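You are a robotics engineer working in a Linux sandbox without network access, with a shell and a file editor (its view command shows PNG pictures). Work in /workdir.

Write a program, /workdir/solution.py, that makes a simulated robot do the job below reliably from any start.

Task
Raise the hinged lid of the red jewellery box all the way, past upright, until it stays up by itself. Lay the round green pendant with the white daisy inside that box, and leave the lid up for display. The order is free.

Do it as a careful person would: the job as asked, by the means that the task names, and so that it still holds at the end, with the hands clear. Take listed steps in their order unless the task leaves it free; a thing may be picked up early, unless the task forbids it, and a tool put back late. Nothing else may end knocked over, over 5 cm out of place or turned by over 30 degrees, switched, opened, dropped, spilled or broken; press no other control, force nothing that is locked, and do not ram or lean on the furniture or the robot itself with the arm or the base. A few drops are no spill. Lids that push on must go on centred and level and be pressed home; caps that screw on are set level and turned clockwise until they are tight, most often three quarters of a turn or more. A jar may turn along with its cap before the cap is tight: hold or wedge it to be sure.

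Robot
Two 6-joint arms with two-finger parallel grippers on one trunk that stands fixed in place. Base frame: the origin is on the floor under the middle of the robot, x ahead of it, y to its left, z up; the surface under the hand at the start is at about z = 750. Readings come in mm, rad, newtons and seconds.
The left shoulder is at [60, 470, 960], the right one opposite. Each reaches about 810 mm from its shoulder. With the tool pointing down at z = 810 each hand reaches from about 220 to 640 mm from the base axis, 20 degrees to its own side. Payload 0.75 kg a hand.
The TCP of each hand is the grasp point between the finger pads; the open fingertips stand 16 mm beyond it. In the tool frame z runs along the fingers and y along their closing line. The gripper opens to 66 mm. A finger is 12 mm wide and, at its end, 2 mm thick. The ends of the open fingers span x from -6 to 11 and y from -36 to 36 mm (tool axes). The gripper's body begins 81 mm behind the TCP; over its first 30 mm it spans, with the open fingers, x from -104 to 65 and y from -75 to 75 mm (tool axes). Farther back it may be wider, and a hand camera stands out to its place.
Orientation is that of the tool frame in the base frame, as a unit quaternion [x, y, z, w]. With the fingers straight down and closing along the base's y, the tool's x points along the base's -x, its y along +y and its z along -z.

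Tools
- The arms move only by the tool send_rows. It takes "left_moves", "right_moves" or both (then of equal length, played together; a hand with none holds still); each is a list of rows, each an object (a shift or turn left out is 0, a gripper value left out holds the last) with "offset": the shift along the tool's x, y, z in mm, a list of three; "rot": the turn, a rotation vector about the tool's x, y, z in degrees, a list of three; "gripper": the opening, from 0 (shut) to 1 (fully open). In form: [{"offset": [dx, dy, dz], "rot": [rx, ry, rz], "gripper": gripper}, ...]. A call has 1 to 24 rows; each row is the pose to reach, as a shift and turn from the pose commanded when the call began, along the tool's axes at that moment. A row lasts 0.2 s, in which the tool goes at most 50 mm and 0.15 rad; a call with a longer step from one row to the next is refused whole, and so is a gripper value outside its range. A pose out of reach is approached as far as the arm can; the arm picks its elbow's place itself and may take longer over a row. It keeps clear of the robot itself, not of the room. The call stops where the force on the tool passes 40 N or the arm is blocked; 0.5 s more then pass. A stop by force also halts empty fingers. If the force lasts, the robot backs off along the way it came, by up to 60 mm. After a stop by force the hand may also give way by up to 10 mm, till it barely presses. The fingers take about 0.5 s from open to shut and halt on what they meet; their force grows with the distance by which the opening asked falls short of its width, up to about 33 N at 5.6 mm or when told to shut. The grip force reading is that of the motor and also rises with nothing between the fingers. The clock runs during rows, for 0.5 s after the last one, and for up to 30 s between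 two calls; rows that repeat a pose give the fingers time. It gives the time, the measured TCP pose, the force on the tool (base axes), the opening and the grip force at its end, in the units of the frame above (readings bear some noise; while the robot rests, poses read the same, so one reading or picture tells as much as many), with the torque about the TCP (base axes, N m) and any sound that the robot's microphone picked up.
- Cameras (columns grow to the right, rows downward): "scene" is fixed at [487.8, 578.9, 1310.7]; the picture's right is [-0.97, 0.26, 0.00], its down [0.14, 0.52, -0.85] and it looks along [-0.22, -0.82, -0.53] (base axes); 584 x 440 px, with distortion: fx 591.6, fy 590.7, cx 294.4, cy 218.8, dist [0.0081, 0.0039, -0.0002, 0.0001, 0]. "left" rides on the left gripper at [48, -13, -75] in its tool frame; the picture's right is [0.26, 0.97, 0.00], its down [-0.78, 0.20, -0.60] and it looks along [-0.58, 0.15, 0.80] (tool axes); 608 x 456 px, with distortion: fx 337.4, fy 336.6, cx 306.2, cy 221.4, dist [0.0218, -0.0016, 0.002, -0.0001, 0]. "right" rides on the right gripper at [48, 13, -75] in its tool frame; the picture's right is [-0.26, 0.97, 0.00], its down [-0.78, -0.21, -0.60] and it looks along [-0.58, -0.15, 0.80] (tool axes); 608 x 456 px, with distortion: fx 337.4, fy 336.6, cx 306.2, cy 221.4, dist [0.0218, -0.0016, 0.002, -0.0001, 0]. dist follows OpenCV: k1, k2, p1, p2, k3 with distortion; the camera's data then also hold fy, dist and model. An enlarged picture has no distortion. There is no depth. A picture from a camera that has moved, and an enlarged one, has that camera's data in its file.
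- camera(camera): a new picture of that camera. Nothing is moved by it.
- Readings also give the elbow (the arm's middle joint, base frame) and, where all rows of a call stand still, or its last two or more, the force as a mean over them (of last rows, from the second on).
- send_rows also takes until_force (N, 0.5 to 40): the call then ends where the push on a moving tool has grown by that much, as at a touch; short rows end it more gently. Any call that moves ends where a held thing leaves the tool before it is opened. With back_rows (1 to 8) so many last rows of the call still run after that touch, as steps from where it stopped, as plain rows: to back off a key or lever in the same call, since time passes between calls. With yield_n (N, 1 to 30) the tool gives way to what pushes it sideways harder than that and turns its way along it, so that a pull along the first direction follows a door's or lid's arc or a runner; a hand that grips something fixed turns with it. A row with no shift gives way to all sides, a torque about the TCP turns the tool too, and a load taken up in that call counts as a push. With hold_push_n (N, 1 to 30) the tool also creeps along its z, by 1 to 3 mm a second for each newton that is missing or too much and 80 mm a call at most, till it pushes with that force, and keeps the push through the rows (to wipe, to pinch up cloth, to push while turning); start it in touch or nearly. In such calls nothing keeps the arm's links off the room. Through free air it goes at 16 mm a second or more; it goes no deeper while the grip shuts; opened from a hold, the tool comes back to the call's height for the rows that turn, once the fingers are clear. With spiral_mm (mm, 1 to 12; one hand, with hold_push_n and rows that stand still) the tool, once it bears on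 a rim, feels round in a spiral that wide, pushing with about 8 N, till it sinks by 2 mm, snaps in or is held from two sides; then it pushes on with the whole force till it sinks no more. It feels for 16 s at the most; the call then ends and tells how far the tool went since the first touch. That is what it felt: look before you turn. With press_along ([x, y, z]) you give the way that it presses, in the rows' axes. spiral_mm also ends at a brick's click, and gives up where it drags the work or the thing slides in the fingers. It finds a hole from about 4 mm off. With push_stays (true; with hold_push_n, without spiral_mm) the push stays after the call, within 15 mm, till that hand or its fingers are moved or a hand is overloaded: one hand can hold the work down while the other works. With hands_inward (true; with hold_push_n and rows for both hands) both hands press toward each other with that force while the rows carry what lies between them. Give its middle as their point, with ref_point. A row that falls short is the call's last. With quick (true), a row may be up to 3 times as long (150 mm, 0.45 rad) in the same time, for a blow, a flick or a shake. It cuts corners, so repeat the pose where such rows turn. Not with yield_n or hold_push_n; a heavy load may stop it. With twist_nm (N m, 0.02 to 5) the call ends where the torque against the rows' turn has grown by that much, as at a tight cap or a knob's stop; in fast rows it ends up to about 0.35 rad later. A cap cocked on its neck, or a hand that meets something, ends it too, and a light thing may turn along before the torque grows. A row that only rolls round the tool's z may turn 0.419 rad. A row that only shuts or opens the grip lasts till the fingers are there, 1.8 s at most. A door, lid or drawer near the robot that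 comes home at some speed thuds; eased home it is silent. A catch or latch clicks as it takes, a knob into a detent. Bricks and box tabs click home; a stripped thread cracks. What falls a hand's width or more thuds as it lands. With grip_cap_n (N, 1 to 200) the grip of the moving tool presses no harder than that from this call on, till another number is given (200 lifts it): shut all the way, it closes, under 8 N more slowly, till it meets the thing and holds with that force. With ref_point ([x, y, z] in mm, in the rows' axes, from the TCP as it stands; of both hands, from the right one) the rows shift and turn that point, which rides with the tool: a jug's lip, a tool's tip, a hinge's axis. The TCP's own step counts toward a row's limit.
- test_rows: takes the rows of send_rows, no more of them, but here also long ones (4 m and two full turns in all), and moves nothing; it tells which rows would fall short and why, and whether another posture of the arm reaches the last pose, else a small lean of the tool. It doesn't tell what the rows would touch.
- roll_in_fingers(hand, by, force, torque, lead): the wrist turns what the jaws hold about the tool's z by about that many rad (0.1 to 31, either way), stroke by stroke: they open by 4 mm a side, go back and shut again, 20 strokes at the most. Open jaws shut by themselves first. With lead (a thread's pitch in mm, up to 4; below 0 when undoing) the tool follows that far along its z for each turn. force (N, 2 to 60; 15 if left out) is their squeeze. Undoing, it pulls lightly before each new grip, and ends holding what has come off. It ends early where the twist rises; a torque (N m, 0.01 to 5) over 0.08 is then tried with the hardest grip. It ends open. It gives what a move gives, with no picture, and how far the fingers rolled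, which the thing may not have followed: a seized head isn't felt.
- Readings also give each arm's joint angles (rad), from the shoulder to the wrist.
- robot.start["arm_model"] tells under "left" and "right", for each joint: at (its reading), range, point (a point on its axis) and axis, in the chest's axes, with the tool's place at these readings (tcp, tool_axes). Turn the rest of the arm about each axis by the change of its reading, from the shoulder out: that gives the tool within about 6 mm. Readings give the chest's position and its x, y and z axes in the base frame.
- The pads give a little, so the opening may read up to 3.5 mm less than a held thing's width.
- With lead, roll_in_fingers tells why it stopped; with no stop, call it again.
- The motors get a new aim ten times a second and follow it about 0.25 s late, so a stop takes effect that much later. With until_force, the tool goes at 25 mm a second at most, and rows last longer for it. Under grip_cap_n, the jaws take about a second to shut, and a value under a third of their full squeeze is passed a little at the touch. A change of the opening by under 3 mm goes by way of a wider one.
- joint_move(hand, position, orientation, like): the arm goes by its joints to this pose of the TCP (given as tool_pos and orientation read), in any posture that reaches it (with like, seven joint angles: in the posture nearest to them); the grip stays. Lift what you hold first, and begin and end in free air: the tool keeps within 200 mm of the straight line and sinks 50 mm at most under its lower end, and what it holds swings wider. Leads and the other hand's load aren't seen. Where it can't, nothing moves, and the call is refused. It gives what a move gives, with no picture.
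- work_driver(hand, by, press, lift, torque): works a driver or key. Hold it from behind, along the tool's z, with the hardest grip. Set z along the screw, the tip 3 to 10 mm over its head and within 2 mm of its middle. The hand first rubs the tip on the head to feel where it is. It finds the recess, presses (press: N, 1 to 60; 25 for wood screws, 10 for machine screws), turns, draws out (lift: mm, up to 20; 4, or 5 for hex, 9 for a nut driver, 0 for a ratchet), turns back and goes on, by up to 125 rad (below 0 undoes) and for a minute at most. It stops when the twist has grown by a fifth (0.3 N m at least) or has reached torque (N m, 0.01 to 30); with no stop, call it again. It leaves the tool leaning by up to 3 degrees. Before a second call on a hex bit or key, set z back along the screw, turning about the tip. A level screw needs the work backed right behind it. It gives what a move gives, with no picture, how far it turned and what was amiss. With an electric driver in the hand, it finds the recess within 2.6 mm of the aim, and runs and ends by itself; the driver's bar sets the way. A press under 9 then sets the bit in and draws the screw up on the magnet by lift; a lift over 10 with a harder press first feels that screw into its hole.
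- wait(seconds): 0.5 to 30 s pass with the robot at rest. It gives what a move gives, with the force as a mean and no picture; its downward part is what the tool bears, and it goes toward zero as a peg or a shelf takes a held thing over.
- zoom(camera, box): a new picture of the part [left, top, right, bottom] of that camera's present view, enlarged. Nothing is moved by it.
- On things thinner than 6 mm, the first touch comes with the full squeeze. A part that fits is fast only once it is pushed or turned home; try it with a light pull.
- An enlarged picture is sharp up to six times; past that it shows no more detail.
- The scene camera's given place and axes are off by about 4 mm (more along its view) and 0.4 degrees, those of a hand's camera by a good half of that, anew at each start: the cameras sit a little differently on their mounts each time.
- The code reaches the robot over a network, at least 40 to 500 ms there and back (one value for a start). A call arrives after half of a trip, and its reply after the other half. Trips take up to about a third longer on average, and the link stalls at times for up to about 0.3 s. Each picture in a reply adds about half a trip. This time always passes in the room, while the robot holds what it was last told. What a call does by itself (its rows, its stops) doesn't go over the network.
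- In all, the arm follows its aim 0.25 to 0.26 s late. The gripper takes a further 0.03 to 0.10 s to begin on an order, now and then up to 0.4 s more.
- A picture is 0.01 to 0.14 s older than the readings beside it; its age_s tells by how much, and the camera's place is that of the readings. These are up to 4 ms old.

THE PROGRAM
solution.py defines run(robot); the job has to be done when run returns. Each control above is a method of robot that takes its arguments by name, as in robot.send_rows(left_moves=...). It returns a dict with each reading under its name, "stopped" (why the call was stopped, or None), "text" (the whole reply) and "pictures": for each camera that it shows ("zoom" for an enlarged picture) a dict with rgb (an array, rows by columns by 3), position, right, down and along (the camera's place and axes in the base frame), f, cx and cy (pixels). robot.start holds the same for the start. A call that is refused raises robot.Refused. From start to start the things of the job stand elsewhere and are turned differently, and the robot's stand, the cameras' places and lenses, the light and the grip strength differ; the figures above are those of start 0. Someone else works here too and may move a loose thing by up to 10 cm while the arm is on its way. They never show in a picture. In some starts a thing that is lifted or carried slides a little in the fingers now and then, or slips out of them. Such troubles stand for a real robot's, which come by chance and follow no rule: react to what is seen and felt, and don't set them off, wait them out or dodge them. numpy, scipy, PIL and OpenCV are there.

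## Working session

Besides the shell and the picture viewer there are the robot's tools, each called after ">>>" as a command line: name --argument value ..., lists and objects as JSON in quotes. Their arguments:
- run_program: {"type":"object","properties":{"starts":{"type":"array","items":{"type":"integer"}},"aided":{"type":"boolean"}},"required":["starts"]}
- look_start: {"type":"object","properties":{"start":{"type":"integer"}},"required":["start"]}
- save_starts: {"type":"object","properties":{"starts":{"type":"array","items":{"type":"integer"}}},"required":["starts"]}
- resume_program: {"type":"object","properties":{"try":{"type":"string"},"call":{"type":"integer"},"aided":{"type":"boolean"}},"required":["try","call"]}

Start 0 reads:
t: 0.0
left_tool_pos: [326.1, 139.1, 1022.2]
left_orientation: [0.0, 1.0, 0.004, -0.003]
left_contact_force: [0.1, 0.0, 0.0]
left_wrist_torque: [-0.03, 0.01, -0.03]
left_finger_gap: 66.1
left_grasp_force: 0.0
left_joint angles: [0.894, 0.232, 0.0, 1.393, 0.0, 1.529, 0.892]
left_elbow: [140.0, 370.7, 1239.0]
right_tool_pos: [362.7, -208.3, 1050.4]
right_orientation: [-0.001, 1.0, -0.004, -0.004]
right_contact_force: [0.1, 0.1, -1.0]
right_wrist_torque: [0.03, 0.03, 0.03]
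right_finger_gap: 66.0
right_grasp_force: 0.0
right_joint angles: [0.714, 0.147, 0.0, 1.419, 0.0, 1.59, 0.71]
right_elbow: [137.4, -404.8, 1250.4]
chest position: [-0.1, 0.1, 960.0]
chest axes: [[1.0, -0.0002, 0.0], [0.0002, 1.0, 0.0], [0.0, 0.0, 1.0]]
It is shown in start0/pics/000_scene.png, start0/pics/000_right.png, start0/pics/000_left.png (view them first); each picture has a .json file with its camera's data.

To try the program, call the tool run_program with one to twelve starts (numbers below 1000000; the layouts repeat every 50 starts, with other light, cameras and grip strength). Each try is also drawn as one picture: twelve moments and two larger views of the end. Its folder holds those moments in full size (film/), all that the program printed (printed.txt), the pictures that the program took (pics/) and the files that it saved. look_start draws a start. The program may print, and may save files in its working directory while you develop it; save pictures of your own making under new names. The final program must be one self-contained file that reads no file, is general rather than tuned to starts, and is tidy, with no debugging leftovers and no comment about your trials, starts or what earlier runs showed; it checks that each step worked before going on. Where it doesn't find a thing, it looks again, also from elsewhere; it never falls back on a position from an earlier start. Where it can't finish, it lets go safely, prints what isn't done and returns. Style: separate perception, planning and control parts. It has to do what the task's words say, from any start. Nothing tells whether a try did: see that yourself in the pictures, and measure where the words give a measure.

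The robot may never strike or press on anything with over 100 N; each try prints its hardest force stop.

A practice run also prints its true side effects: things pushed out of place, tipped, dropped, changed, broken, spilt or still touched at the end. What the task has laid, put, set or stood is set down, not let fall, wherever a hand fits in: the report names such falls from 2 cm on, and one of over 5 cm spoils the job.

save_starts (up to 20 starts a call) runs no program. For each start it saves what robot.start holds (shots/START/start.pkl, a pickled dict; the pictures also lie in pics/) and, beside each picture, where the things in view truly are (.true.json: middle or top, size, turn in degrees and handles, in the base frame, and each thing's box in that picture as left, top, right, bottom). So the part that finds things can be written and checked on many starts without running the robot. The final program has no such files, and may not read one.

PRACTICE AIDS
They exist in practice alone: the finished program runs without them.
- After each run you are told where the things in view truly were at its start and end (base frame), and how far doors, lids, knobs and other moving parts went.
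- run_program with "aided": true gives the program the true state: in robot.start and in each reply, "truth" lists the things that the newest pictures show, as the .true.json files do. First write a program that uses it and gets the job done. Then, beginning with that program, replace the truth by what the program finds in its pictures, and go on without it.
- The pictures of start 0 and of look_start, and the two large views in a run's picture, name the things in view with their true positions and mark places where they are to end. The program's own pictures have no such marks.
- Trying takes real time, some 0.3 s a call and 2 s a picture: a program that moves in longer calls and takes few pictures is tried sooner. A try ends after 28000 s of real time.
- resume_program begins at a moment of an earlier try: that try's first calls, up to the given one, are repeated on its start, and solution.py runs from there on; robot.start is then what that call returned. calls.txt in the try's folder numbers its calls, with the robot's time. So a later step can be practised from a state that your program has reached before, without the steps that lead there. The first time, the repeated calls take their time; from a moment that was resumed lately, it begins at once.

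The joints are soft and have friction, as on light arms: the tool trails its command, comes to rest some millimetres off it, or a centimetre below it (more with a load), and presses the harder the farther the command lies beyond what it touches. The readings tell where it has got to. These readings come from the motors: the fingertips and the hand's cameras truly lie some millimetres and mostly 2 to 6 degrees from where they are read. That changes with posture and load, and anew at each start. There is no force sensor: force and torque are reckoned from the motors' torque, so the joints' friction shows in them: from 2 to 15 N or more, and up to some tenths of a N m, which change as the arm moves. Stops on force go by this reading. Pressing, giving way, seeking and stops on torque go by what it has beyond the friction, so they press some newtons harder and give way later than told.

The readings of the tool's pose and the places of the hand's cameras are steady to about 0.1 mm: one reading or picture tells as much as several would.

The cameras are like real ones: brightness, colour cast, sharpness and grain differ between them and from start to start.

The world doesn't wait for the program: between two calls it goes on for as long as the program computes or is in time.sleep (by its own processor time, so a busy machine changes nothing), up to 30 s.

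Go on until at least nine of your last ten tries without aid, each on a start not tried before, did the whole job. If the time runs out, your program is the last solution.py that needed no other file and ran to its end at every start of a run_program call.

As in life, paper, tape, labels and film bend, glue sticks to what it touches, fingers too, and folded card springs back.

```bash
cd /workdir; ls -laR . | head -50; cat start0/pics/*.json; nproc; python3 -c "import cv2,scipy,numpy;print(cv2.__version__,scipy.__version__,numpy.__version__)"
```

```text
.:
total 16
drwxr-xr-x  4 agent agent 4096 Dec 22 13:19 .
drwxr-xr-x 22 root  root  4096 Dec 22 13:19 ..
drwxr-xr-x  2 agent agent 4096 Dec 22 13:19 pics
drwxr-xr-x  3 agent agent 4096 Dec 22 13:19 start0

./pics:
total 8
drwxr-xr-x 2 agent agent 4096 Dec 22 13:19 .
drwxr-xr-x 4 agent agent 4096 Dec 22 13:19 ..

./start0:
total 12
drwxr-xr-x 3 agent agent 4096 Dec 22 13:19 .
drwxr-xr-x 4 agent agent 4096 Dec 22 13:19 ..
drwxr-xr-x 2 agent agent 4096 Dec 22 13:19 pics

./start0/pics:
total 1040
drwxr-xr-x 2 agent agent   4096 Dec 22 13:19 .
drwxr-xr-x 3 agent agent   4096 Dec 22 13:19 ..
-rw-r--r-- 1 agent agent    272 Jan  1  1970 000_left.json
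-rw-r--r-- 1 agent agent 342137 Jan  1  1970 000_left.png
-rw-r--r-- 1 agent agent    274 Jan  1  1970 000_right.json
-rw-r--r-- 1 agent agent 360838 Jan  1  1970 000_right.png
-rw-r--r-- 1 agent agent    274 Jan  1  1970 000_scene.json
-rw-r--r-- 1 agent agent 334121 Jan  1  1970 000_scene.png
{"position": [278.8, 126.0, 1098.2], "right": [-0.2559, 0.9666, 0.0103], "down": [0.7793, 0.1999, 0.5939], "along": [0.5721, 0.16, -0.8045], "f": 337.4, "cx": 306.2, "cy": 221.4, "fy": 336.6, "dist": [0.0218, -0.0016, 0.002, -0.0001, 0], "model": "radial", "age_s": 0.043}{"position": [315.8, -194.8, 1125.6], "right": [0.2541, 0.9671, -0.01], "down": [0.7806, -0.199, 0.5926], "along": [0.5711, -0.1584, -0.8054], "f": 337.4, "cx": 306.2, "cy": 221.4, "fy": 336.6, "dist": [0.0218, -0.0016, 0.002, -0.0001, 0], "model": "radial", "age_s": 0.039}{"position": [487.8, 578.9, 1310.7], "right": [-0.9656, 0.2601, 0.0], "down": [0.1388, 0.5155, -0.8456], "along": [-0.2199, -0.8165, -0.5339], "f": 591.6, "cx": 294.4, "cy": 218.8, "fy": 590.7, "dist": [0.0081, 0.0039, -0.0002, 0.0001, 0], "model": "radial", "age_s": 0.104}2
4.12.0 1.16.1 2.3.5
```

View /workdir/start0/pics/000_scene.png

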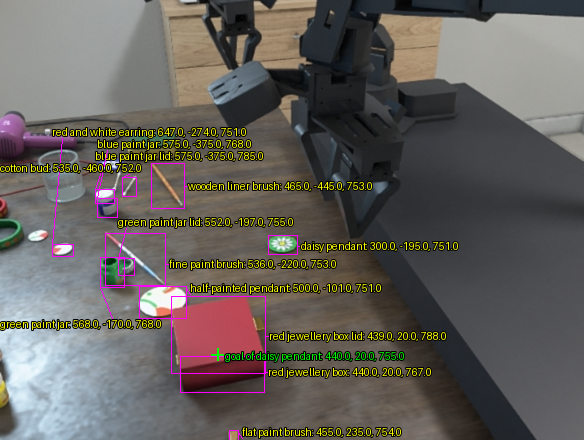

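View /workdir/start0/pics/000_right.png

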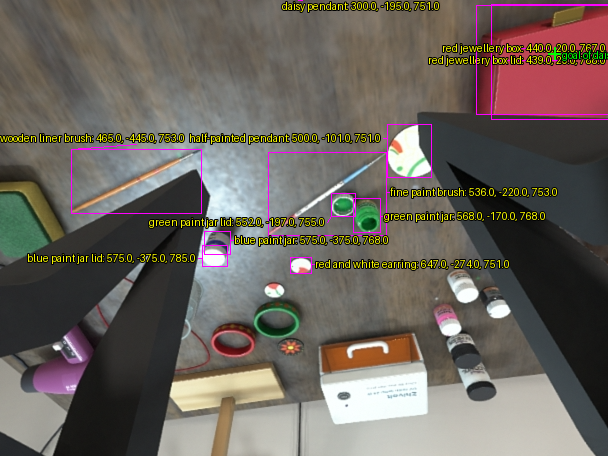

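View /workdir/start0/pics/000_left.png

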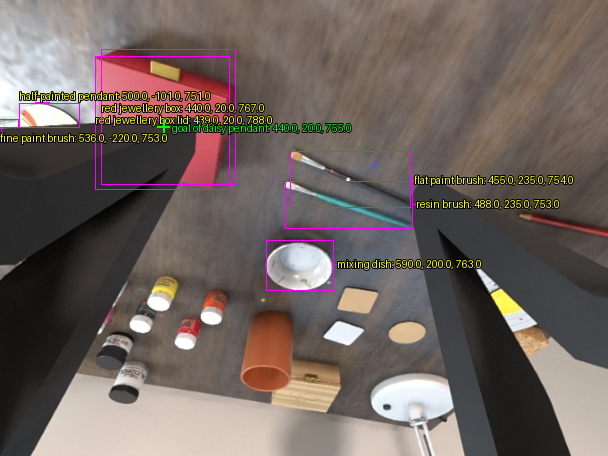

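>>> save_starts --starts '[0,1,2,3,4,5,6,7,8,9,10,11,12,13,14,15,16,17,18,19]'

```text
shots/0: start.pkl, pics/000_scene.true.json, pics/000_right.true.json, pics/000_left.true.json
shots/1: start.pkl, pics/000_scene.true.json, pics/000_right.true.json, pics/000_left.true.json
shots/2: start.pkl, pics/000_scene.true.json, pics/000_right.true.json, pics/000_left.true.json
shots/3: start.pkl, pics/000_scene.true.json, pics/000_right.true.json, pics/000_left.true.json
shots/4: start.pkl, pics/000_scene.true.json, pics/000_right.true.json, pics/000_left.true.json
shots/5: start.pkl, pics/000_scene.true.json, pics/000_right.true.json, pics/000_left.true.json
shots/6: start.pkl, pics/000_scene.true.json, pics/000_right.true.json, pics/000_left.true.json
shots/7: start.pkl, pics/000_scene.true.json, pics/000_right.true.json, pics/000_left.true.json
shots/8: start.pkl, pics/000_scene.true.json, pics/000_right.true.json, pics/000_left.true.json
shots/9: start.pkl, pics/000_scene.true.json, pics/000_right.true.json, pics/000_left.true.json
shots/10: start.pkl, pics/000_scene.true.json, pics/000_right.true.json, pics/000_left.true.json
shots/11: start.pkl, pics/000_scene.true.json, pics/000_right.true.json, pics/000_left.true.json
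shots/12: start.pkl, pics/000_scene.true.json, pics/000_right.true.json, pics/000_left.true.json
shots/13: start.pkl, pics/000_scene.true.json, pics/000_right.true.json, pics/000_left.true.json
shots/14: start.pkl, pics/000_scene.true.json, pics/000_right.true.json, pics/000_left.true.json
shots/15: start.pkl, pics/000_scene.true.json, pics/000_right.true.json, pics/000_left.true.json
shots/16: start.pkl, pics/000_scene.true.json, pics/000_right.true.json, pics/000_left.true.json
shots/17: start.pkl, pics/000_scene.true.json, pics/000_right.true.json, pics/000_left.true.json
shots/18: start.pkl, pics/000_scene.true.json, pics/000_right.true.json, pics/000_left.true.json
shots/19: start.pkl, pics/000_scene.true.json, pics/000_right.true.json, pics/000_left.true.json
```

```bash
cd /workdir; ls -R shots/0; cat shots/0/pics/*scene*.true.json; python3 -c "
import pickle
d=pickle.load(open('shots/0/start.pkl','rb'))
for k,v in d.items():
    if k!='pictures': print(k,':',v)
for k,v in d['pictures'].items(): print(k,{a:(b if a!='rgb' else b.shape) for a,b in v.items()})
"
```

```text
shots/0:
pics
start.pkl

shots/0/pics:
000_left.json
000_left.png
000_left.true.json
000_right.json
000_right.png
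000_right.true.json
000_scene.json
000_scene.png
000_scene.true.json
{"time_s": 0.0, "things": [{"name": "red jewellery box lid", "centre": [439.0, 20.0, 788.0], "handles": [[384.0, 20.0, 787.0]], "moves": "turns", "axis": [0.0, 1.0, 0.0], "pivot": [491.0, 20.0, 784.0], "now": -0.0, "shut_open": [0.0, 105.0], "box": [171, 296, 265, 373]}, {"name": "daisy pendant", "centre": [300.0, -195.0, 751.0], "size": [48.0, 48.0, 3.0], "yaw": 39.0, "tilt": 0, "foot_top_z": [750.0, 753.0], "box": [268, 235, 297, 254]}, {"name": "red jewellery box inside", "top": [440.0, 20.0, 755.0], "size": [94.0, 84.0], "yaw": -90.0}, {"name": "red jewellery box", "centre": [440.0, 20.0, 767.0], "size": [110.0, 100.0, 34.0], "yaw": -90.0, "tilt": 0, "foot_top_z": [750.0, 784.0], "box": [180, 356, 264, 392]}, {"name": "flat paint brush", "centre": [455.0, 235.0, 754.0], "size": [180.0, 9.0, 7.0], "yaw": -98.0, "tilt": 0, "foot_top_z": [750.0, 757.0], "box": [229, 430, 238, 443]}, {"name": "resin brush", "centre": [488.0, 235.0, 753.0], "size": [170.0, 8.0, 7.0], "yaw": -94.0, "tilt": 0, "foot_top_z": [750.0, 757.0]}, {"name": "fine paint brush", "centre": [536.0, -220.0, 753.0], "size": [190.0, 5.0, 5.0], "yaw": 117.0, "tilt": 0, "foot_top_z": [750.0, 755.0], "box": [105, 233, 165, 285]}, {"name": "half-painted pendant", "centre": [500.0, -101.0, 751.0], "size": [66.0, 66.0, 3.0], "yaw": -90.0, "tilt": 0, "foot_top_z": [750.0, 753.0], "box": [139, 286, 186, 318]}, {"name": "green paint jar lid", "centre": [552.0, -197.0, 755.0], "size": [30.0, 30.0, 10.0], "yaw": -90.0, "tilt": 180, "foot_top_z": [750.0, 760.0], "box": [118, 258, 134, 275]}, {"name": "green paint jar", "centre": [568.0, -170.0, 768.0], "size": [31.0, 31.0, 37.0], "yaw": -98.0, "tilt": 0, "foot_top_z": [750.0, 787.0], "box": [100, 257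, 124, 287]}, {"name": "blue paint jar lid", "centre": [575.0, -375.0, 785.0], "size": [30.0, 30.0, 10.0], "yaw": -80.0, "tilt": 0, "foot_top_z": [780.0, 790.0], "box": [95, 189, 114, 203]}, {"name": "mixing dish", "centre": [590.0, 200.0, 763.0], "size": [88.0, 86.0, 26.0], "yaw": -60.0, "tilt": 0, "foot_top_z": [750.0, 776.0]}, {"name": "blue paint jar", "centre": [575.0, -375.0, 768.0], "size": [31.0, 31.0, 37.0], "yaw": -80.0, "tilt": 0, "foot_top_z": [750.0, 787.0], "box": [97, 198, 117, 217]}, {"name": "wooden liner brush", "centre": [465.0, -445.0, 753.0], "size": [200.0, 6.0, 6.0], "yaw": 103.0, "tilt": 0, "foot_top_z": [750.0, 756.0], "box": [151, 163, 184, 208]}, {"name": "red and white earring", "centre": [647.0, -274.0, 751.0], "size": [30.0, 30.0, 3.0], "yaw": 122.0, "tilt": 0, "foot_top_z": [750.0, 753.0], "box": [52, 244, 73, 256]}, {"name": "cotton bud", "centre": [535.0, -460.0, 752.0], "size": [74.0, 5.0, 5.0], "yaw": 70.0, "tilt": 0, "foot_top_z": [750.0, 755.0], "box": [122, 177, 136, 196]}]}stopped : None
text : t: 0.0
left_tool_pos: [326.1, 139.1, 1022.2]
left_orientation: [0.0, 1.0, 0.004, -0.003]
left_contact_force: [0.1, 0.0, 0.0]
left_wrist_torque: [-0.03, 0.01, -0.03]
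left_finger_gap: 66.1
left_grasp_force: 0.0
left_joint angles: [0.894, 0.232, 0.0, 1.393, 0.0, 1.529, 0.892]
left_elbow: [140.0, 370.7, 1239.0]
right_tool_pos: [362.7, -208.3, 1050.4]
right_orientation: [-0.001, 1.0, -0.004, -0.004]
right_contact_force: [0.1, 0.1, -1.0]
right_wrist_torque: [0.03, 0.03, 0.03]
right_finger_gap: 66.0
right_grasp_force: 0.0
right_joint angles: [0.714, 0.147, 0.0, 1.419, 0.0, 1.59, 0.71]
right_elbow: [137.4, -404.8, 1250.4]
chest position: [-0.1, 0.1, 960.0]
chest axes: [[1.0, -0.0002, 0.0], [0.0002, 1.0, 0.0], [0.0, 0.0, 1.0]]
t : 0.0
left_tool_pos : [326.1, 139.1, 1022.2]
left_orientation : [0.0, 1.0, 0.004, -0.003]
left_contact_force : [0.1, 0.0, 0.0]
left_wrist_torque : [-0.03, 0.01, -0.03]
left_finger_gap : 66.1
left_grasp_force : 0.0
left_joint angles : [0.894, 0.232, 0.0, 1.393, 0.0, 1.529, 0.892]
left_elbow : [140.0, 370.7, 1239.0]
right_tool_pos : [362.7, -208.3, 1050.4]
right_orientation : [-0.001, 1.0, -0.004, -0.004]
right_contact_force : [0.1, 0.1, -1.0]
right_wrist_torque : [0.03, 0.03, 0.03]
right_finger_gap : 66.0
right_grasp_force : 0.0
right_joint angles : [0.714, 0.147, 0.0, 1.419, 0.0, 1.59, 0.71]
right_elbow : [137.4, -404.8, 1250.4]
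chest position : [-0.1, 0.1, 960.0]
chest axes : [[1.0, -0.0002, 0.0], [0.0002, 1.0, 0.0], [0.0, 0.0, 1.0]]
arm_model : {'left': {'at': [0.89361, 0.233, 0.0, 1.39207, 0.00017, 1.52873, 0.89221], 'range': [[-3.05433, 3.05433], [-1.81514, 1.22173], [0.0, 0.0], [0.03491, 3.10669], [-3.05433, 3.05433], [-1.8326, 2.19911], [-3.05433, 3.05433]], 'point': [[60.0, 470.0, -48.0], [60.0, 470.0, 0.0], [60.0, 470.0, 0.0], [139.7, 370.9, 278.2], [264.8, 215.2, 267.3], [327.4, 137.4, 261.9], [326.6, 138.4, 157.1]], 'axis': [[0.0, 0.0, -1.0], [0.7793, 0.6266, 0.0], [0.0, 0.0, 0.0], [0.7793, 0.6266, 0.0], [-0.6257, 0.7782, 0.0542], [0.7793, 0.6266, -0.0001], [0.0077, -0.0094, 0.9999]], 'slides': [False, False, False, False, False, False, False], 'tcp': [325.9, 139.3, 62.2], 'tool_axes': [[-1.0, 0.0006, 0.0069], [0.0006, 1.0, 0.0093], [-0.0069, 0.0094, -0.9999]]}, 'right': {'at': [0.71332, 0.14573, 0.0, 1.41843, -0.00052, 1.58947, 0.71105], 'range': [[-3.05433, 3.05433], [-1.81514, 1.22173], [0.0, 0.0], [0.03491, 3.10669], [-3.05433, 3.05433], [-1.8326, 2.19911], [-3.05433, 3.05433]], 'point': [[60.0, -470.0, -48.1], [60.0, -470.0, 0.0], [60.0, -470.0, 0.0], [137.5, -402.9, 288.2], [288.8, -272.1, 289.5], [364.4, -206.7, 290.1], [363.4, -207.5, 185.4]], 'axis': [[0.0, 0.0, 1.0], [-0.6543, 0.7562, 0.0], [0.0, 0.0, 0.0], [-0.6543, 0.7562, 0.0], [0.7562, 0.6543, 0.0066], [-0.6543, 0.7562, -0.0005], [-0.0089, -0.0084, -0.9999]], 'slides': [False, False, False, False, False, False, False], 'tcp': [362.7, -208.3, 90.4], 'tool_axes': [[-1.0, -0.0013, 0.0081], [-0.0014, 1.0, -0.0083], [-0.0081, -0.0084, -0.9999]]}}
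scene {'position': array([ 487.8,  578.9, 1310.7]), 'right': array([-0.9656,  0.2601,  0.    ]), 'down': array([ 0.1388,  0.5155, -0.8456]), 'along': array([-0.2199, -0.8165, -0.5339]), 'f': 591.6, 'cx': 294.4, 'cy': 218.8, 'fy': 590.7, 'dist': array([ 0.0081,  0.0039, -0.0002,  0.0001,  0.    ]), 'model': 'radial', 'age_s': 0.104, 'rgb': (440, 584, 3)}
right {'position': array([ 315.8, -194.8, 1125.6]), 'right': array([ 0.2541,  0.9671, -0.01  ]), 'down': array([ 0.7806, -0.199 ,  0.5926]), 'along': array([ 0.5711, -0.1584, -0.8054]), 'f': 337.4, 'cx': 306.2, 'cy': 221.4, 'fy': 336.6, 'dist': array([ 0.0218, -0.0016,  0.002 , -0.0001,  0.    ]), 'model': 'radial', 'age_s': 0.039, 'rgb': (456, 608, 3)}
left {'position': array([ 278.8,  126. , 1098.2]), 'right': array([-0.2559,  0.9666,  0.0103]), 'down': array([0.7793, 0.1999, 0.5939]), 'along': array([ 0.5721,  0.16  , -0.8045]), 'f': 337.4, 'cx': 306.2, 'cy': 221.4, 'fy': 336.6, 'dist': array([ 0.0218, -0.0016,  0.002 , -0.0001,  0.    ]), 'model': 'radial', 'age_s': 0.043, 'rgb': (456, 608, 3)}
```

>>> save_starts --starts '[20,21,22,23,24,25,26,27,28,29,30,31,32,33,34,35,36,37,38,39]'

```text
shots/20: start.pkl, pics/000_scene.true.json, pics/000_right.true.json, pics/000_left.true.json
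shots/21: start.pkl, pics/000_scene.true.json, pics/000_right.true.json, pics/000_left.true.json
shots/22: start.pkl, pics/000_scene.true.json, pics/000_right.true.json, pics/000_left.true.json
shots/23: start.pkl, pics/000_scene.true.json, pics/000_right.true.json, pics/000_left.true.json
shots/24: start.pkl, pics/000_scene.true.json, pics/000_right.true.json, pics/000_left.true.json
shots/25: start.pkl, pics/000_scene.true.json, pics/000_right.true.json, pics/000_left.true.json
shots/26: start.pkl, pics/000_scene.true.json, pics/000_right.true.json, pics/000_left.true.json
shots/27: start.pkl, pics/000_scene.true.json, pics/000_right.true.json, pics/000_left.true.json
shots/28: start.pkl, pics/000_scene.true.json, pics/000_right.true.json, pics/000_left.true.json
shots/29: start.pkl, pics/000_scene.true.json, pics/000_right.true.json, pics/000_left.true.json
shots/30: start.pkl, pics/000_scene.true.json, pics/000_right.true.json, pics/000_left.true.json
shots/31: start.pkl, pics/000_scene.true.json, pics/000_right.true.json, pics/000_left.true.json
shots/32: start.pkl, pics/000_scene.true.json, pics/000_right.true.json, pics/000_left.true.json
shots/33: start.pkl, pics/000_scene.true.json, pics/000_right.true.json, pics/000_left.true.json
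shots/34: start.pkl, pics/000_scene.true.json, pics/000_right.true.json, pics/000_left.true.json
shots/35: start.pkl, pics/000_scene.true.json, pics/000_right.true.json, pics/000_left.true.json
shots/36: start.pkl, pics/000_scene.true.json, pics/000_right.true.json, pics/000_left.true.json
shots/37: start.pkl, pics/000_scene.true.json, pics/000_right.true.json, pics/000_left.true.json
shots/38: start.pkl, pics/000_scene.true.json, pics/000_right.true.json, pics/000_left.true.json
shots/39: start.pkl, pics/000_scene.true.json, pics/000_right.true.json, pics/000_left.true.json
```

```bash
cd /workdir; mkdir -p dev; cat > dev/lst.py <<'E'
import json,glob,pickle,sys
import numpy as np
for s in sorted(int(p.split('/')[1]) for p in glob.glob('shots/*')):
    T={}
    for c in ['left','right','scene']:
        for t in json.load(open(f'shots/{s}/pics/000_{c}.true.json'))['things']: T[t['name']]=t
    d=pickle.load(open(f'shots/{s}/start.pkl','rb'))
    b=T.get('red jewellery box',{});p=T.get('daisy pendant',{});l=T.get('red jewellery box lid',{})
    print(s,'box',b.get('centre'),b.get('size'),b.get('yaw'),'h',l.get('handles'),l.get('shut_open'),'pend',p.get('centre'),p.get('size'),'cam',d['pictures']['scene']['position'],d['pictures']['scene']['rgb'].shape,d['pictures']['left']['rgb'].shape)
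E
python3 dev/lst.py
cat > dev/mont.py <<'E'
import sys,cv2,numpy as np
def mont(ims,cols,w=None):
    if w: ims=[cv2.resize(i,(w,int(i.shape[0]*w/i.shape[1])),interpolation=cv2.INTER_AREA) for i in ims]
    H=max(i.shape[0] for i in ims);W=max(i.shape[1] for i in ims)
    rows=(len(ims)+cols-1)//cols
    o=np.zeros((rows*H,cols*W,3),np.uint8)
    for k,i in enumerate(ims): o[k//cols*H:k//cols*H+i.shape[0],k%cols*W:k%cols*W+i.shape[1]]=i
    return o
if __name__=='__main__':
    out,cols,w=sys.argv[1],int(sys.argv[2]),int(sys.argv[3])
    ims=[]
    for f in sys.argv[4:]:
        i=cv2.imread(f); cv2.putText(i,f[-40:],(4,16),0,0.55,(0,255,255),1); ims.append(i)
    cv2.imwrite(out,mont(ims,cols,w))
E
python3 dev/mont.py dev/m.png 3 584 shots/{1,2,3,4,5,6,7,8,9}/pics/000_scene.png
```

```text
0 box [440.0, 20.0, 767.0] [110.0, 100.0, 34.0] -90.0 h [[384.0, 20.0, 787.0]] [0.0, 105.0] pend [300.0, -195.0, 751.0] [48.0, 48.0, 3.0] cam [ 487.8  578.9 1310.7] (440, 584, 3) (456, 608, 3)
1 box [440.0, 70.0, 767.0] [110.0, 100.0, 34.0] -90.0 h [[384.0, 70.0, 787.0]] [0.0, 105.0] pend [418.0, -143.0, 751.0] [48.0, 48.0, 3.0] cam [ 788.5 -213.6 1475. ] (440, 584, 3) (456, 608, 3)
2 box [390.0, 70.0, 767.0] [110.0, 100.0, 34.0] -90.0 h [[334.0, 70.0, 787.0]] [0.0, 105.0] pend [323.0, -216.0, 751.0] [48.0, 48.0, 3.0] cam [ 633.1 -577.4 1832.8] (440, 584, 3) (456, 608, 3)
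3 box [490.0, -30.0, 767.0] [110.0, 100.0, 34.0] -90.0 h [[434.0, -30.0, 787.0]] [0.0, 105.0] pend [309.0, -126.0, 751.0] [48.0, 48.0, 3.0] cam [ 854.3 -225.8 1445.3] (440, 584, 3) (456, 608, 3)
4 box [390.0, 70.0, 767.0] [110.0, 100.0, 34.0] -90.0 h [[334.0, 70.0, 787.0]] [0.0, 105.0] pend [350.0, -75.0, 751.0] [48.0, 48.0, 3.0] cam [ 280.   648.7 1343.7] (440, 584, 3) (456, 608, 3)
5 box [440.0, 20.0, 767.0] [110.0, 100.0, 34.0] -90.0 h [[384.0, 20.0, 787.0]] [0.0, 105.0] pend [256.0, -102.0, 751.0] [48.0, 48.0, 3.0] cam [-200.7 -455.  1392.1] (440, 584, 3) (456, 608, 3)
6 box [440.0, 20.0, 767.0] [110.0, 100.0, 34.0] -90.0 h [[384.0, 20.0, 787.0]] [0.0, 105.0] pend [272.0, -121.0, 751.0] [48.0, 48.0, 3.0] cam [ 744.7   42.8 1530.9] (440, 584, 3) (456, 608, 3)
7 box [440.0, 20.0, 767.0] [110.0, 100.0, 34.0] -90.0 h [[384.0, 20.0, 787.0]] [0.0, 105.0] pend [407.0, -170.0, 751.0] [48.0, 48.0, 3.0] cam [ 846.2   34.7 1453.6] (440, 584, 3) (456, 608, 3)
8 box [390.0, 20.0, 767.0] [110.0, 100.0, 34.0] -90.0 h [[334.0, 20.0, 787.0]] [0.0, 105.0] pend [348.0, -134.0, 751.0] [48.0, 48.0, 3.0] cam [-144.3 -383.2 1400.8] (440, 584, 3) (456, 608, 3)
9 box [440.0, 120.0, 767.0] [110.0, 100.0, 34.0] -90.0 h [[384.0, 120.0, 787.0]] [0.0, 105.0] pend [295.0, -70.0, 751.0] [48.0, 48.0, 3.0] cam [-170.6  550.4 1369. ] (440, 584, 3) (456, 608, 3)
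10 box [440.0, 20.0, 767.0] [110.0, 100.0, 34.0] -90.0 h [[384.0, 20.0, 787.0]] [0.0, 105.0] pend [266.0, -203.0, 751.0] [48.0, 48.0, 3.0] cam [ 849.3 -146.3 1443.1] (440, 584, 3) (456, 608, 3)
11 box [390.0, 70.0, 767.0] [110.0, 100.0, 34.0] -90.0 h [[334.0, 70.0, 787.0]] [0.0, 105.0] pend [388.0, -133.0, 751.0] [48.0, 48.0, 3.0] cam [ 897.7 -134.7 1336.7] (440, 584, 3) (456, 608, 3)
12 box [390.0, 70.0, 767.0] [110.0, 100.0, 34.0] -90.0 h [[334.0, 70.0, 787.0]] [0.0, 105.0] pend [308.0, -105.0, 751.0] [48.0, 48.0, 3.0] cam [-106.4 -378.8 1448.8] (440, 584, 3) (456, 608, 3)
13 box [490.0, 70.0, 767.0] [110.0, 100.0, 34.0] -90.0 h [[434.0, 70.0, 787.0]] [0.0, 105.0] pend [305.0, -137.0, 751.0] [48.0, 48.0, 3.0] cam [ 856.4 -355.3 1846.8] (440, 584, 3) (456, 608, 3)
14 box [390.0, 70.0, 767.0] [110.0, 100.0, 34.0] -90.0 h [[334.0, 70.0, 787.0]] [0.0, 105.0] pend [319.0, -147.0, 751.0] [48.0, 48.0, 3.0] cam [ 797.8 -187.5 1423. ] (440, 584, 3) (456, 608, 3)
15 box [390.0, 120.0, 767.0] [110.0, 100.0, 34.0] -90.0 h [[334.0, 120.0, 787.0]] [0.0, 105.0] pend [216.0, -24.0, 751.0] [48.0, 48.0, 3.0] cam [ 944.8  542.6 1644.6] (440, 584, 3) (456, 608, 3)
16 box [390.0, 120.0, 767.0] [110.0, 100.0, 34.0] -90.0 h [[334.0, 120.0, 787.0]] [0.0, 105.0] pend [279.0, 89.0, 751.0] [48.0, 48.0, 3.0] cam [ -86.1  437.8 1547.3] (440, 584, 3) (456, 608, 3)
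17 box [440.0, 120.0, 767.0] [110.0, 100.0, 34.0] -90.0 h [[384.0, 120.0, 787.0]] [0.0, 105.0] pend [284.0, -126.0, 751.0] [48.0, 48.0, 3.0] cam [ 845.9  -67.1 1438.9] (440, 584, 3) (456, 608, 3)
18 box [390.0, 70.0, 767.0] [110.0, 100.0, 34.0] -90.0 h [[334.0, 70.0, 787.0]] [0.0, 105.0] pend [233.0, -146.0, 751.0] [48.0, 48.0, 3.0] cam [ 742.5 -457.5 1806.7] (440, 584, 3) (456, 608, 3)
19 box [390.0, 120.0, 767.0] [110.0, 100.0, 34.0] -90.0 h [[334.0, 120.0, 787.0]] [0.0, 105.0] pend [245.0, -116.0, 751.0] [48.0, 48.0, 3.0] cam [ 728.9  117.3 1515. ] (440, 584, 3) (456, 608, 3)
20 box [390.0, 120.0, 767.0] [110.0, 100.0, 34.0] -90.0 h [[334.0, 120.0, 787.0]] [0.0, 105.0] pend [251.0, 5.0, 751.0] [48.0, 48.0, 3.0] cam [ 778.4  331.4 1406.8] (440, 584, 3) (456, 608, 3)
21 box [390.0, 70.0, 767.0] [110.0, 100.0, 34.0] -90.0 h [[334.0, 70.0, 787.0]] [0.0, 105.0] pend [266.0, -136.0, 751.0] [48.0, 48.0, 3.0] cam [-180.  -460.4 1385.9] (440, 584, 3) (456, 608, 3)
22 box [390.0, 20.0, 767.0] [110.0, 100.0, 34.0] -90.0 h [[334.0, 20.0, 787.0]] [0.0, 105.0] pend [253.0, -123.0, 751.0] [48.0, 48.0, 3.0] cam [-158.  -527.  1339.4] (440, 584, 3) (456, 608, 3)
23 box [390.0, 70.0, 767.0] [110.0, 100.0, 34.0] -90.0 h [[334.0, 70.0, 787.0]] [0.0, 105.0] pend [221.0, -42.0, 751.0] [48.0, 48.0, 3.0] cam [ 818.9  268.4 1364.3] (440, 584, 3) (456, 608, 3)
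24 box [490.0, 70.0, 767.0] [110.0, 100.0, 34.0] -90.0 h [[434.0, 70.0, 787.0]] [0.0, 105.0] pend [299.0, -166.0, 751.0] [48.0, 48.0, 3.0] cam [ 952.7 -136.3 1327.4] (440, 584, 3) (456, 608, 3)
25 box [390.0, 20.0, 767.0] [110.0, 100.0, 34.0] -90.0 h [[334.0, 20.0, 787.0]] [0.0, 105.0] pend [286.0, -286.0, 751.0] [48.0, 48.0, 3.0] cam [ 841.1 -602.2 1765.1] (440, 584, 3) (456, 608, 3)
26 box [440.0, 70.0, 767.0] [110.0, 100.0, 34.0] -90.0 h [[384.0, 70.0, 787.0]] [0.0, 105.0] pend [411.0, -212.0, 751.0] [48.0, 48.0, 3.0] cam [ 948.1 -231.9 1311.4] (440, 584, 3) (456, 608, 3)
27 box [390.0, 120.0, 767.0] [110.0, 100.0, 34.0] -90.0 h [[334.0, 120.0, 787.0]] [0.0, 105.0] pend [286.0, -151.0, 751.0] [48.0, 48.0, 3.0] cam [ 667.2  -60.8 1555.9] (440, 584, 3) (456, 608, 3)
28 box [390.0, 70.0, 767.0] [110.0, 100.0, 34.0] -90.0 h [[334.0, 70.0, 787.0]] [0.0, 105.0] pend [317.0, -132.0, 751.0] [48.0, 48.0, 3.0] cam [ 294.9  617.4 1316.5] (440, 584, 3) (456, 608, 3)
29 box [440.0, 20.0, 767.0] [110.0, 100.0, 34.0] -90.0 h [[384.0, 20.0, 787.0]] [0.0, 105.0] pend [255.0, -172.0, 751.0] [48.0, 48.0, 3.0] cam [ 717.7 -561.9 1833.1] (440, 584, 3) (456, 608, 3)
30 box [440.0, 70.0, 767.0] [110.0, 100.0, 34.0] -90.0 h [[384.0, 70.0, 787.0]] [0.0, 105.0] pend [326.0, -44.0, 751.0] [48.0, 48.0, 3.0] cam [ 712.   267.7 1507.8] (440, 584, 3) (456, 608, 3)
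31 box [390.0, 70.0, 767.0] [110.0, 100.0, 34.0] -90.0 h [[334.0, 70.0, 787.0]] [0.0, 105.0] pend [347.0, -40.0, 751.0] [48.0, 48.0, 3.0] cam [ 302.  -501.8 1420.9] (440, 584, 3) (456, 608, 3)
32 box [390.0, 20.0, 767.0] [110.0, 100.0, 34.0] -90.0 h [[334.0, 20.0, 787.0]] [0.0, 105.0] pend [213.0, -195.0, 751.0] [48.0, 48.0, 3.0] cam [ 320.8  590.3 1349. ] (440, 584, 3) (456, 608, 3)
33 box [440.0, 20.0, 767.0] [110.0, 100.0, 34.0] -90.0 h [[384.0, 20.0, 787.0]] [0.0, 105.0] pend [324.0, -36.0, 751.0] [48.0, 48.0, 3.0] cam [ 925.7  -78.8 1323.2] (440, 584, 3) (456, 608, 3)
34 box [390.0, 70.0, 767.0] [110.0, 100.0, 34.0] -90.0 h [[334.0, 70.0, 787.0]] [0.0, 105.0] pend [259.0, -30.0, 751.0] [48.0, 48.0, 3.0] cam [ 883.6   52.9 1305.3] (440, 584, 3) (456, 608, 3)
35 box [490.0, 70.0, 767.0] [110.0, 100.0, 34.0] -90.0 h [[434.0, 70.0, 787.0]] [0.0, 105.0] pend [297.0, -49.0, 751.0] [48.0, 48.0, 3.0] cam [ 869.9  -32.9 1471.2] (440, 584, 3) (456, 608, 3)
36 box [390.0, 70.0, 767.0] [110.0, 100.0, 34.0] -90.0 h [[334.0, 70.0, 787.0]] [0.0, 105.0] pend [412.0, -121.0, 751.0] [48.0, 48.0, 3.0] cam [ 773.5 -219.7 1450.8] (440, 584, 3) (456, 608, 3)
37 box [490.0, 70.0, 767.0] [110.0, 100.0, 34.0] -90.0 h [[434.0, 70.0, 787.0]] [0.0, 105.0] pend [304.0, -59.0, 751.0] [48.0, 48.0, 3.0] cam [1072.6  566.  1577.7] (440, 584, 3) (456, 608, 3)
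38 box [390.0, 70.0, 767.0] [110.0, 100.0, 34.0] -90.0 h [[334.0, 70.0, 787.0]] [0.0, 105.0] pend [264.0, -29.0, 751.0] [48.0, 48.0, 3.0] cam [ -87.  -417.1 1441.6] (440, 584, 3) (456, 608, 3)
39 box [440.0, 120.0, 767.0] [110.0, 100.0, 34.0] -90.0 h [[384.0, 120.0, 787.0]] [0.0, 105.0] pend [234.0, -102.0, 751.0] [48.0, 48.0, 3.0] cam [ 929.2  -35.2 1334. ] (440, 584, 3) (456, 608, 3)
```

View /workdir/dev/m.png

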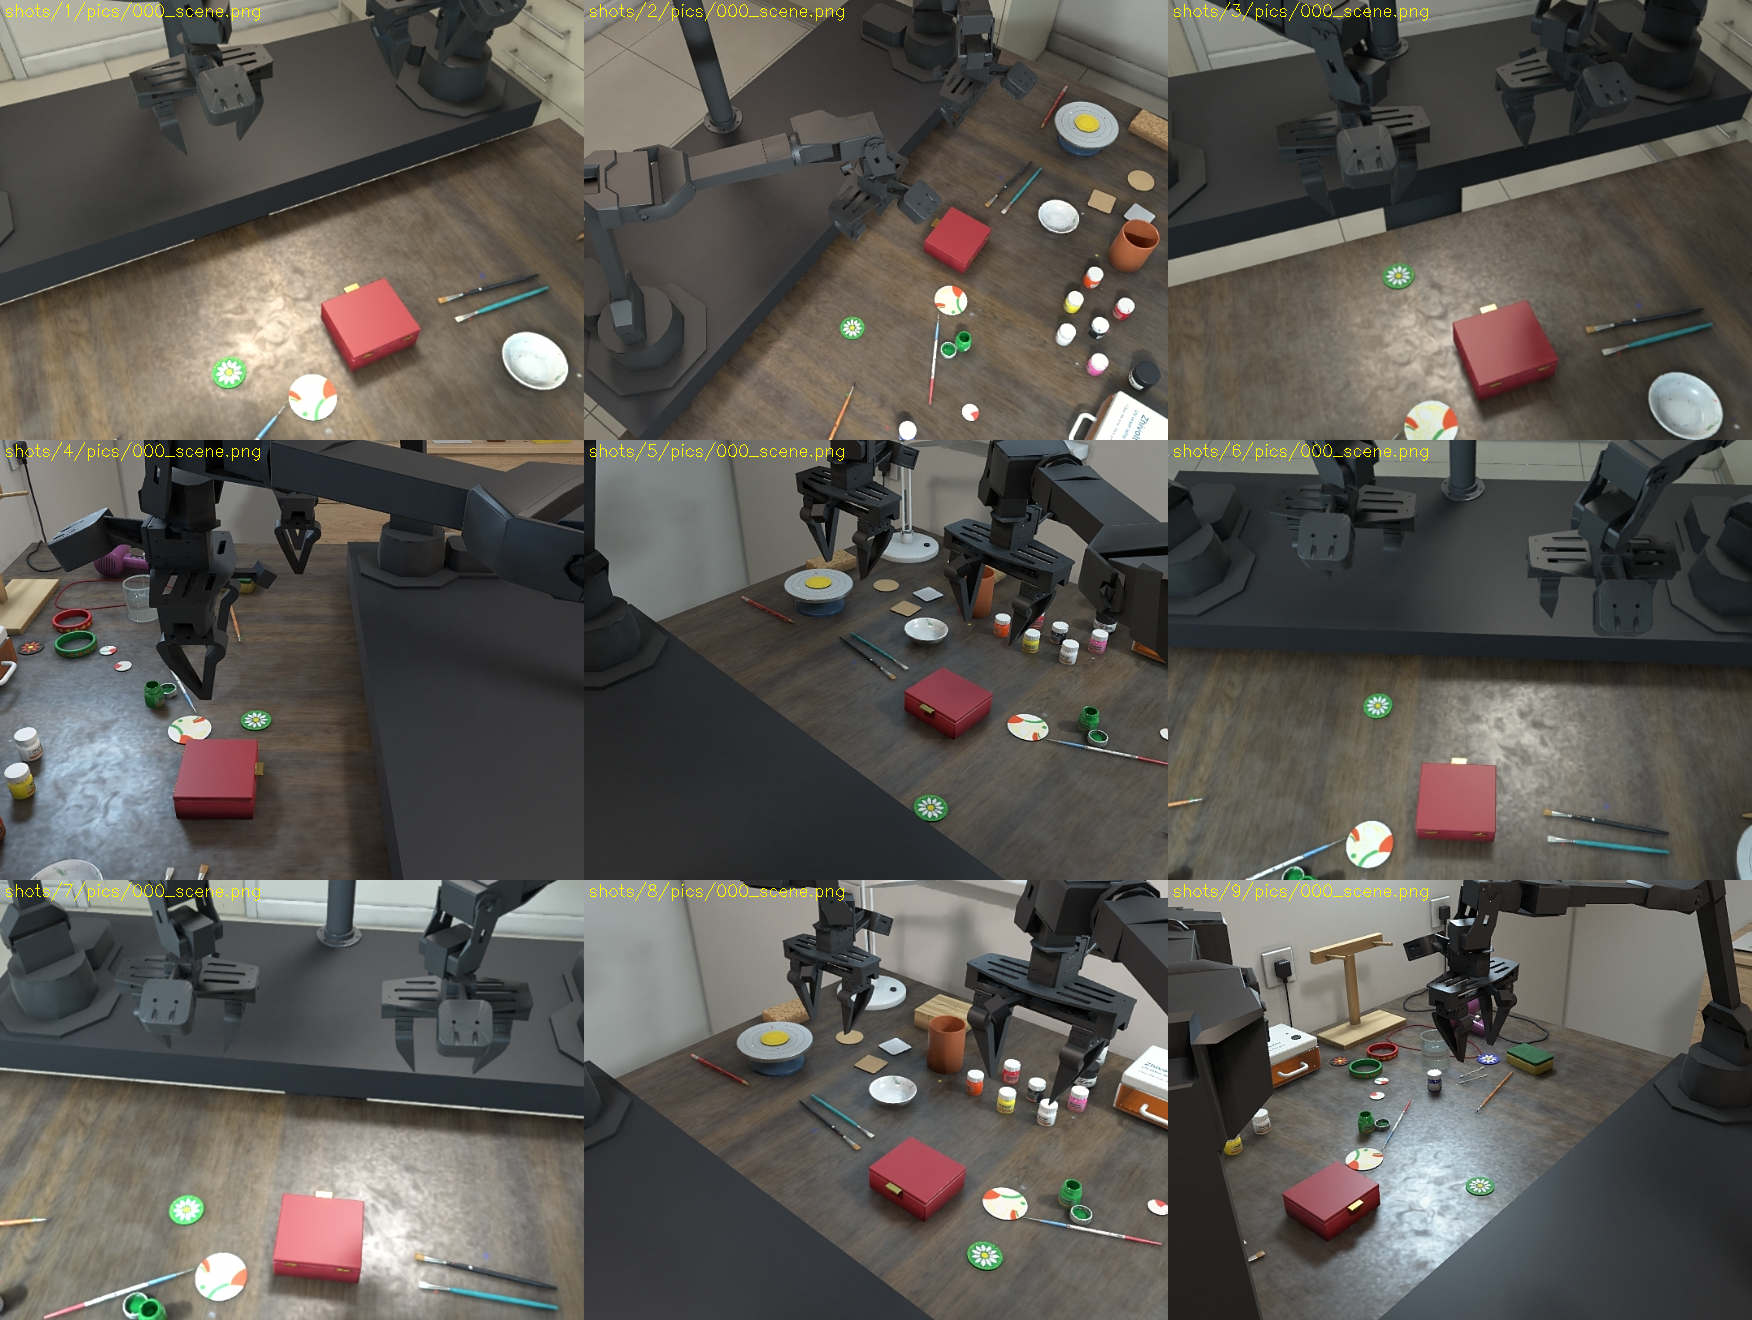

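```bash
cd /workdir; cat > solution.py <<'E'
import numpy as np, pickle
from scipy.spatial.transform import Rotation as Rot
def tool_R(yaw,pitch):
    return (Rot.from_euler('z',yaw,degrees=True)*Rot.from_euler('y',180-pitch,degrees=True))
def proj(p,X):
    d=np.asarray(X,float)-p['position']
    return np.array([p['cx']+p['f']*d@p['right']/(d@p['along']),p['cy']+p['f']*d@p['down']/(d@p['along'])])
def run(robot):
    log=[]
    def L(n,r):
        print('==',n); print(r['text']); print([k for k in r], list(r.get('pictures',{}))); log.append((n,r)); return r
    sc=robot.start['pictures']['scene']
    def Z(X,w):
        c=proj(sc,X); b=[int(c[0]-w),int(c[1]-w*.75),int(c[0]+w),int(c[1]+w*.75)]
        return L('zoom %s'%b,robot.zoom(camera='scene',box=b))
    Z([440,20,780],70)
    Z([300,-195,751],40)
    L('jm',robot.joint_move(hand='left',position=[330,20,860],orientation=list(tool_R(0,0).as_quat())))
    Z([330,20,900],120)
    Z([330,20,860],50)
    L('cam',robot.camera(camera='left'))
    L('rows',robot.send_rows(left_moves=[{'offset':[0,0,20],'gripper':0}]))
    Z([330,20,840],50)
    L('zl',robot.zoom(camera='left',box=[150,100,450,325]))
    L('test',robot.test_rows(left_moves=[{'offset':[-400,0,20]}]))
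    L('jm',robot.joint_move(hand='right',position=[300,-195,830],orientation=list(tool_R(49,20).as_quat())))
    L('cam',robot.camera(camera='right'))
    L('wait',robot.wait(seconds=0.5))
    pickle.dump(log,open('log.pkl','wb'))
E
```

```text
(no output)
```

>>> run_program --starts '[0]' --aided true

```text
start 0: the program ran to its end; ended at 13 s after 13 calls; force stops 0; side effects: box red lid was not taken as far as it goes; picture: runs/003_start0/film.png
truly, at the start (base frame, mm): red jewellery box lid middle [439.0, 20.0, 788.0], turned to -0.0 degrees (shut 0.0, open 105.0); daisy pendant middle [300.0, -195.0, 751.0], turned 39.0 degrees; red jewellery box inside top [440.0, 20.0, 755.0], turned -90.0 degrees; red jewellery box middle [440.0, 20.0, 767.0], turned -90.0 degrees; flat paint brush middle [455.0, 235.0, 754.0], turned -98.0 degrees; resin brush middle [488.0, 235.0, 753.0], turned -94.0 degrees; fine paint brush middle [536.0, -220.0, 753.0], turned 117.0 degrees; half-painted pendant middle [500.0, -101.0, 751.0], turned -90.0 degrees; green paint jar lid middle [552.0, -197.0, 755.0], turned -90.0 degrees; green paint jar middle [568.0, -170.0, 768.0], turned -98.0 degrees; blue paint jar lid middle [575.0, -375.0, 785.0], turned -80.0 degrees; mixing dish middle [590.0, 200.0, 763.0], turned -60.0 degrees; blue paint jar middle [575.0, -375.0, 768.0], turned -80.0 degrees; wooden liner brush middle [465.0, -445.0, 753.0], turned 103.0 degrees; red and white earring middle [647.0, -274.0, 751.0], turned 122.0 degrees; cotton bud middle [535.0, -460.0, 752.0], turned 70.0 degrees
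truly, at the end (base frame, mm): red jewellery box lid middle [439.0, 20.0, 788.0], turned to -0.0 degrees (shut 0.0, open 105.0); daisy pendant middle [300.0, -195.0, 751.0], turned 39.0 degrees; red jewellery box inside top [440.0, 20.0, 755.0], turned -90.0 degrees; red jewellery box middle [440.0, 20.0, 767.0], turned -90.0 degrees; half-painted pendant middle [500.0, -101.0, 751.0], turned -90.0 degrees; fine paint brush middle [536.0, -220.0, 753.0], turned 117.0 degrees; green paint jar lid middle [552.0, -197.0, 755.0], turned -90.0 degrees; flat paint brush middle [455.0, 235.0, 754.0], turned -98.0 degrees; green paint jar middle [568.0, -170.0, 768.0], turned -98.0 degrees; resin brush middle [488.0, 235.0, 753.0], turned -94.0 degrees; wooden liner brush middle [465.0, -445.0, 753.0], turned 103.0 degrees; blue paint jar lid middle [575.0, -375.0, 785.0], turned -80.0 degrees; mixing dish middle [590.0, 200.0, 763.0], turned -60.0 degrees; blue paint jar middle [575.0, -375.0, 768.0], turned -80.0 degrees; cotton bud middle [535.0, -460.0, 752.0], turned 70.0 degrees; red and white earring middle [647.0, -274.0, 751.0], turned 122.0 degrees
truly, parts that move: red jewellery box lid turns from 0 (shut) to 105 (open) degrees: -0 at the start, -0 to -0 on the way, -0 at the end
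xt', 'left hand would fall short', 'truth', 'pictures'] []
== jm
t: 10.5
left_tool_pos: [329.4, 21.3, 835.3]
left_orientation: [-0.001, 1.0, 0.006, -0.003]
left_contact_force: [-0.1, 1.5, 4.0]
left_wrist_torque: [0.27, 0.22, -0.02]
left_finger_gap: 0.0
left_grasp_force: 25.6
left_joint angles: [1.03, 0.738, 0.0, 1.196, 0.0, 1.222, 1.031]
left_elbow: [186.4, 256.5, 1143.1]
right_tool_pos: [300.7, -195.7, 830.3]
right_orientation: [-0.406, 0.898, 0.071, 0.155]
right_contact_force: [3.2, 3.2, 7.6]
right_wrist_torque: [-0.18, 0.23, -0.09]
right_finger_gap: 66.0
right_grasp_force: 0.1
right_joint angles: [0.85, 0.152, 0.0, 2.288, 0.003, 0.361, -0.003]
right_elbow: [129.8, -391.7, 1247.1]
chest position: [-0.1, 0.1, 960.0]
chest axes: [[1.0, 0.0, 0.0], [0.0, 1.0, 0.0], [0.0, 0.0, 1.0]]
['stopped', 'text', 't', 'left_tool_pos', 'left_orientation', 'left_contact_force', 'left_wrist_torque', 'left_finger_gap', 'left_grasp_force', 'left_joint angles', 'left_elbow', 'right_tool_pos', 'right_orientation', 'right_contact_force', 'right_wrist_torque', 'right_finger_gap', 'right_grasp_force', 'right_joint angles', 'right_elbow', 'chest position', 'chest axes', 'truth', 'pictures'] []
== cam
taken
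['stopped', 'text', 'taken', 'truth', 'pictures'] ['right']
== wait
t: 12.6
left_tool_pos: [329.2, 21.4, 834.9]
left_orientation: [-0.001, 1.0, 0.007, -0.004]
left_contact_force: [-1.2, 2.0, 3.5]
left_mean force: [-0.63, 1.94, 3.9]
left_wrist_torque: [0.2, 0.19, 0.02]
left_finger_gap: 0.0
left_grasp_force: 25.4
left_joint angles: [1.03, 0.738, 0.0, 1.197, 0.0, 1.222, 1.031]
left_elbow: [186.4, 256.5, 1143.1]
right_tool_pos: [300.1, -196.4, 829.4]
right_orientation: [-0.407, 0.898, 0.071, 0.154]
right_contact_force: [1.5, 1.4, 6.7]
right_mean force: [2.51, 1.59, 6.36]
right_wrist_torque: [-0.16, 0.26, -0.13]
right_finger_gap: 66.0
right_grasp_force: 0.0
right_joint angles: [0.85, 0.154, 0.0, 2.29, 0.003, 0.36, -0.003]
right_elbow: [128.0, -389.9, 1249.0]
chest position: [-0.1, 0.1, 960.0]
chest axes: [[1.0, 0.0, 0.0], [0.0, 1.0, 0.0], [0.0, 0.0, 1.0]]
['stopped', 'text', 't', 'left_tool_pos', 'left_orientation', 'left_contact_force', 'left_mean force', 'left_wrist_torque', 'left_finger_gap', 'left_grasp_force', 'left_joint angles', 'left_elbow', 'right_tool_pos', 'right_orientation', 'right_contact_force', 'right_mean force', 'right_wrist_torque', 'right_finger_gap', 'right_grasp_force', 'right_joint angles', 'right_elbow', 'chest position', 'chest axes', 'truth', 'pictures'] []
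```

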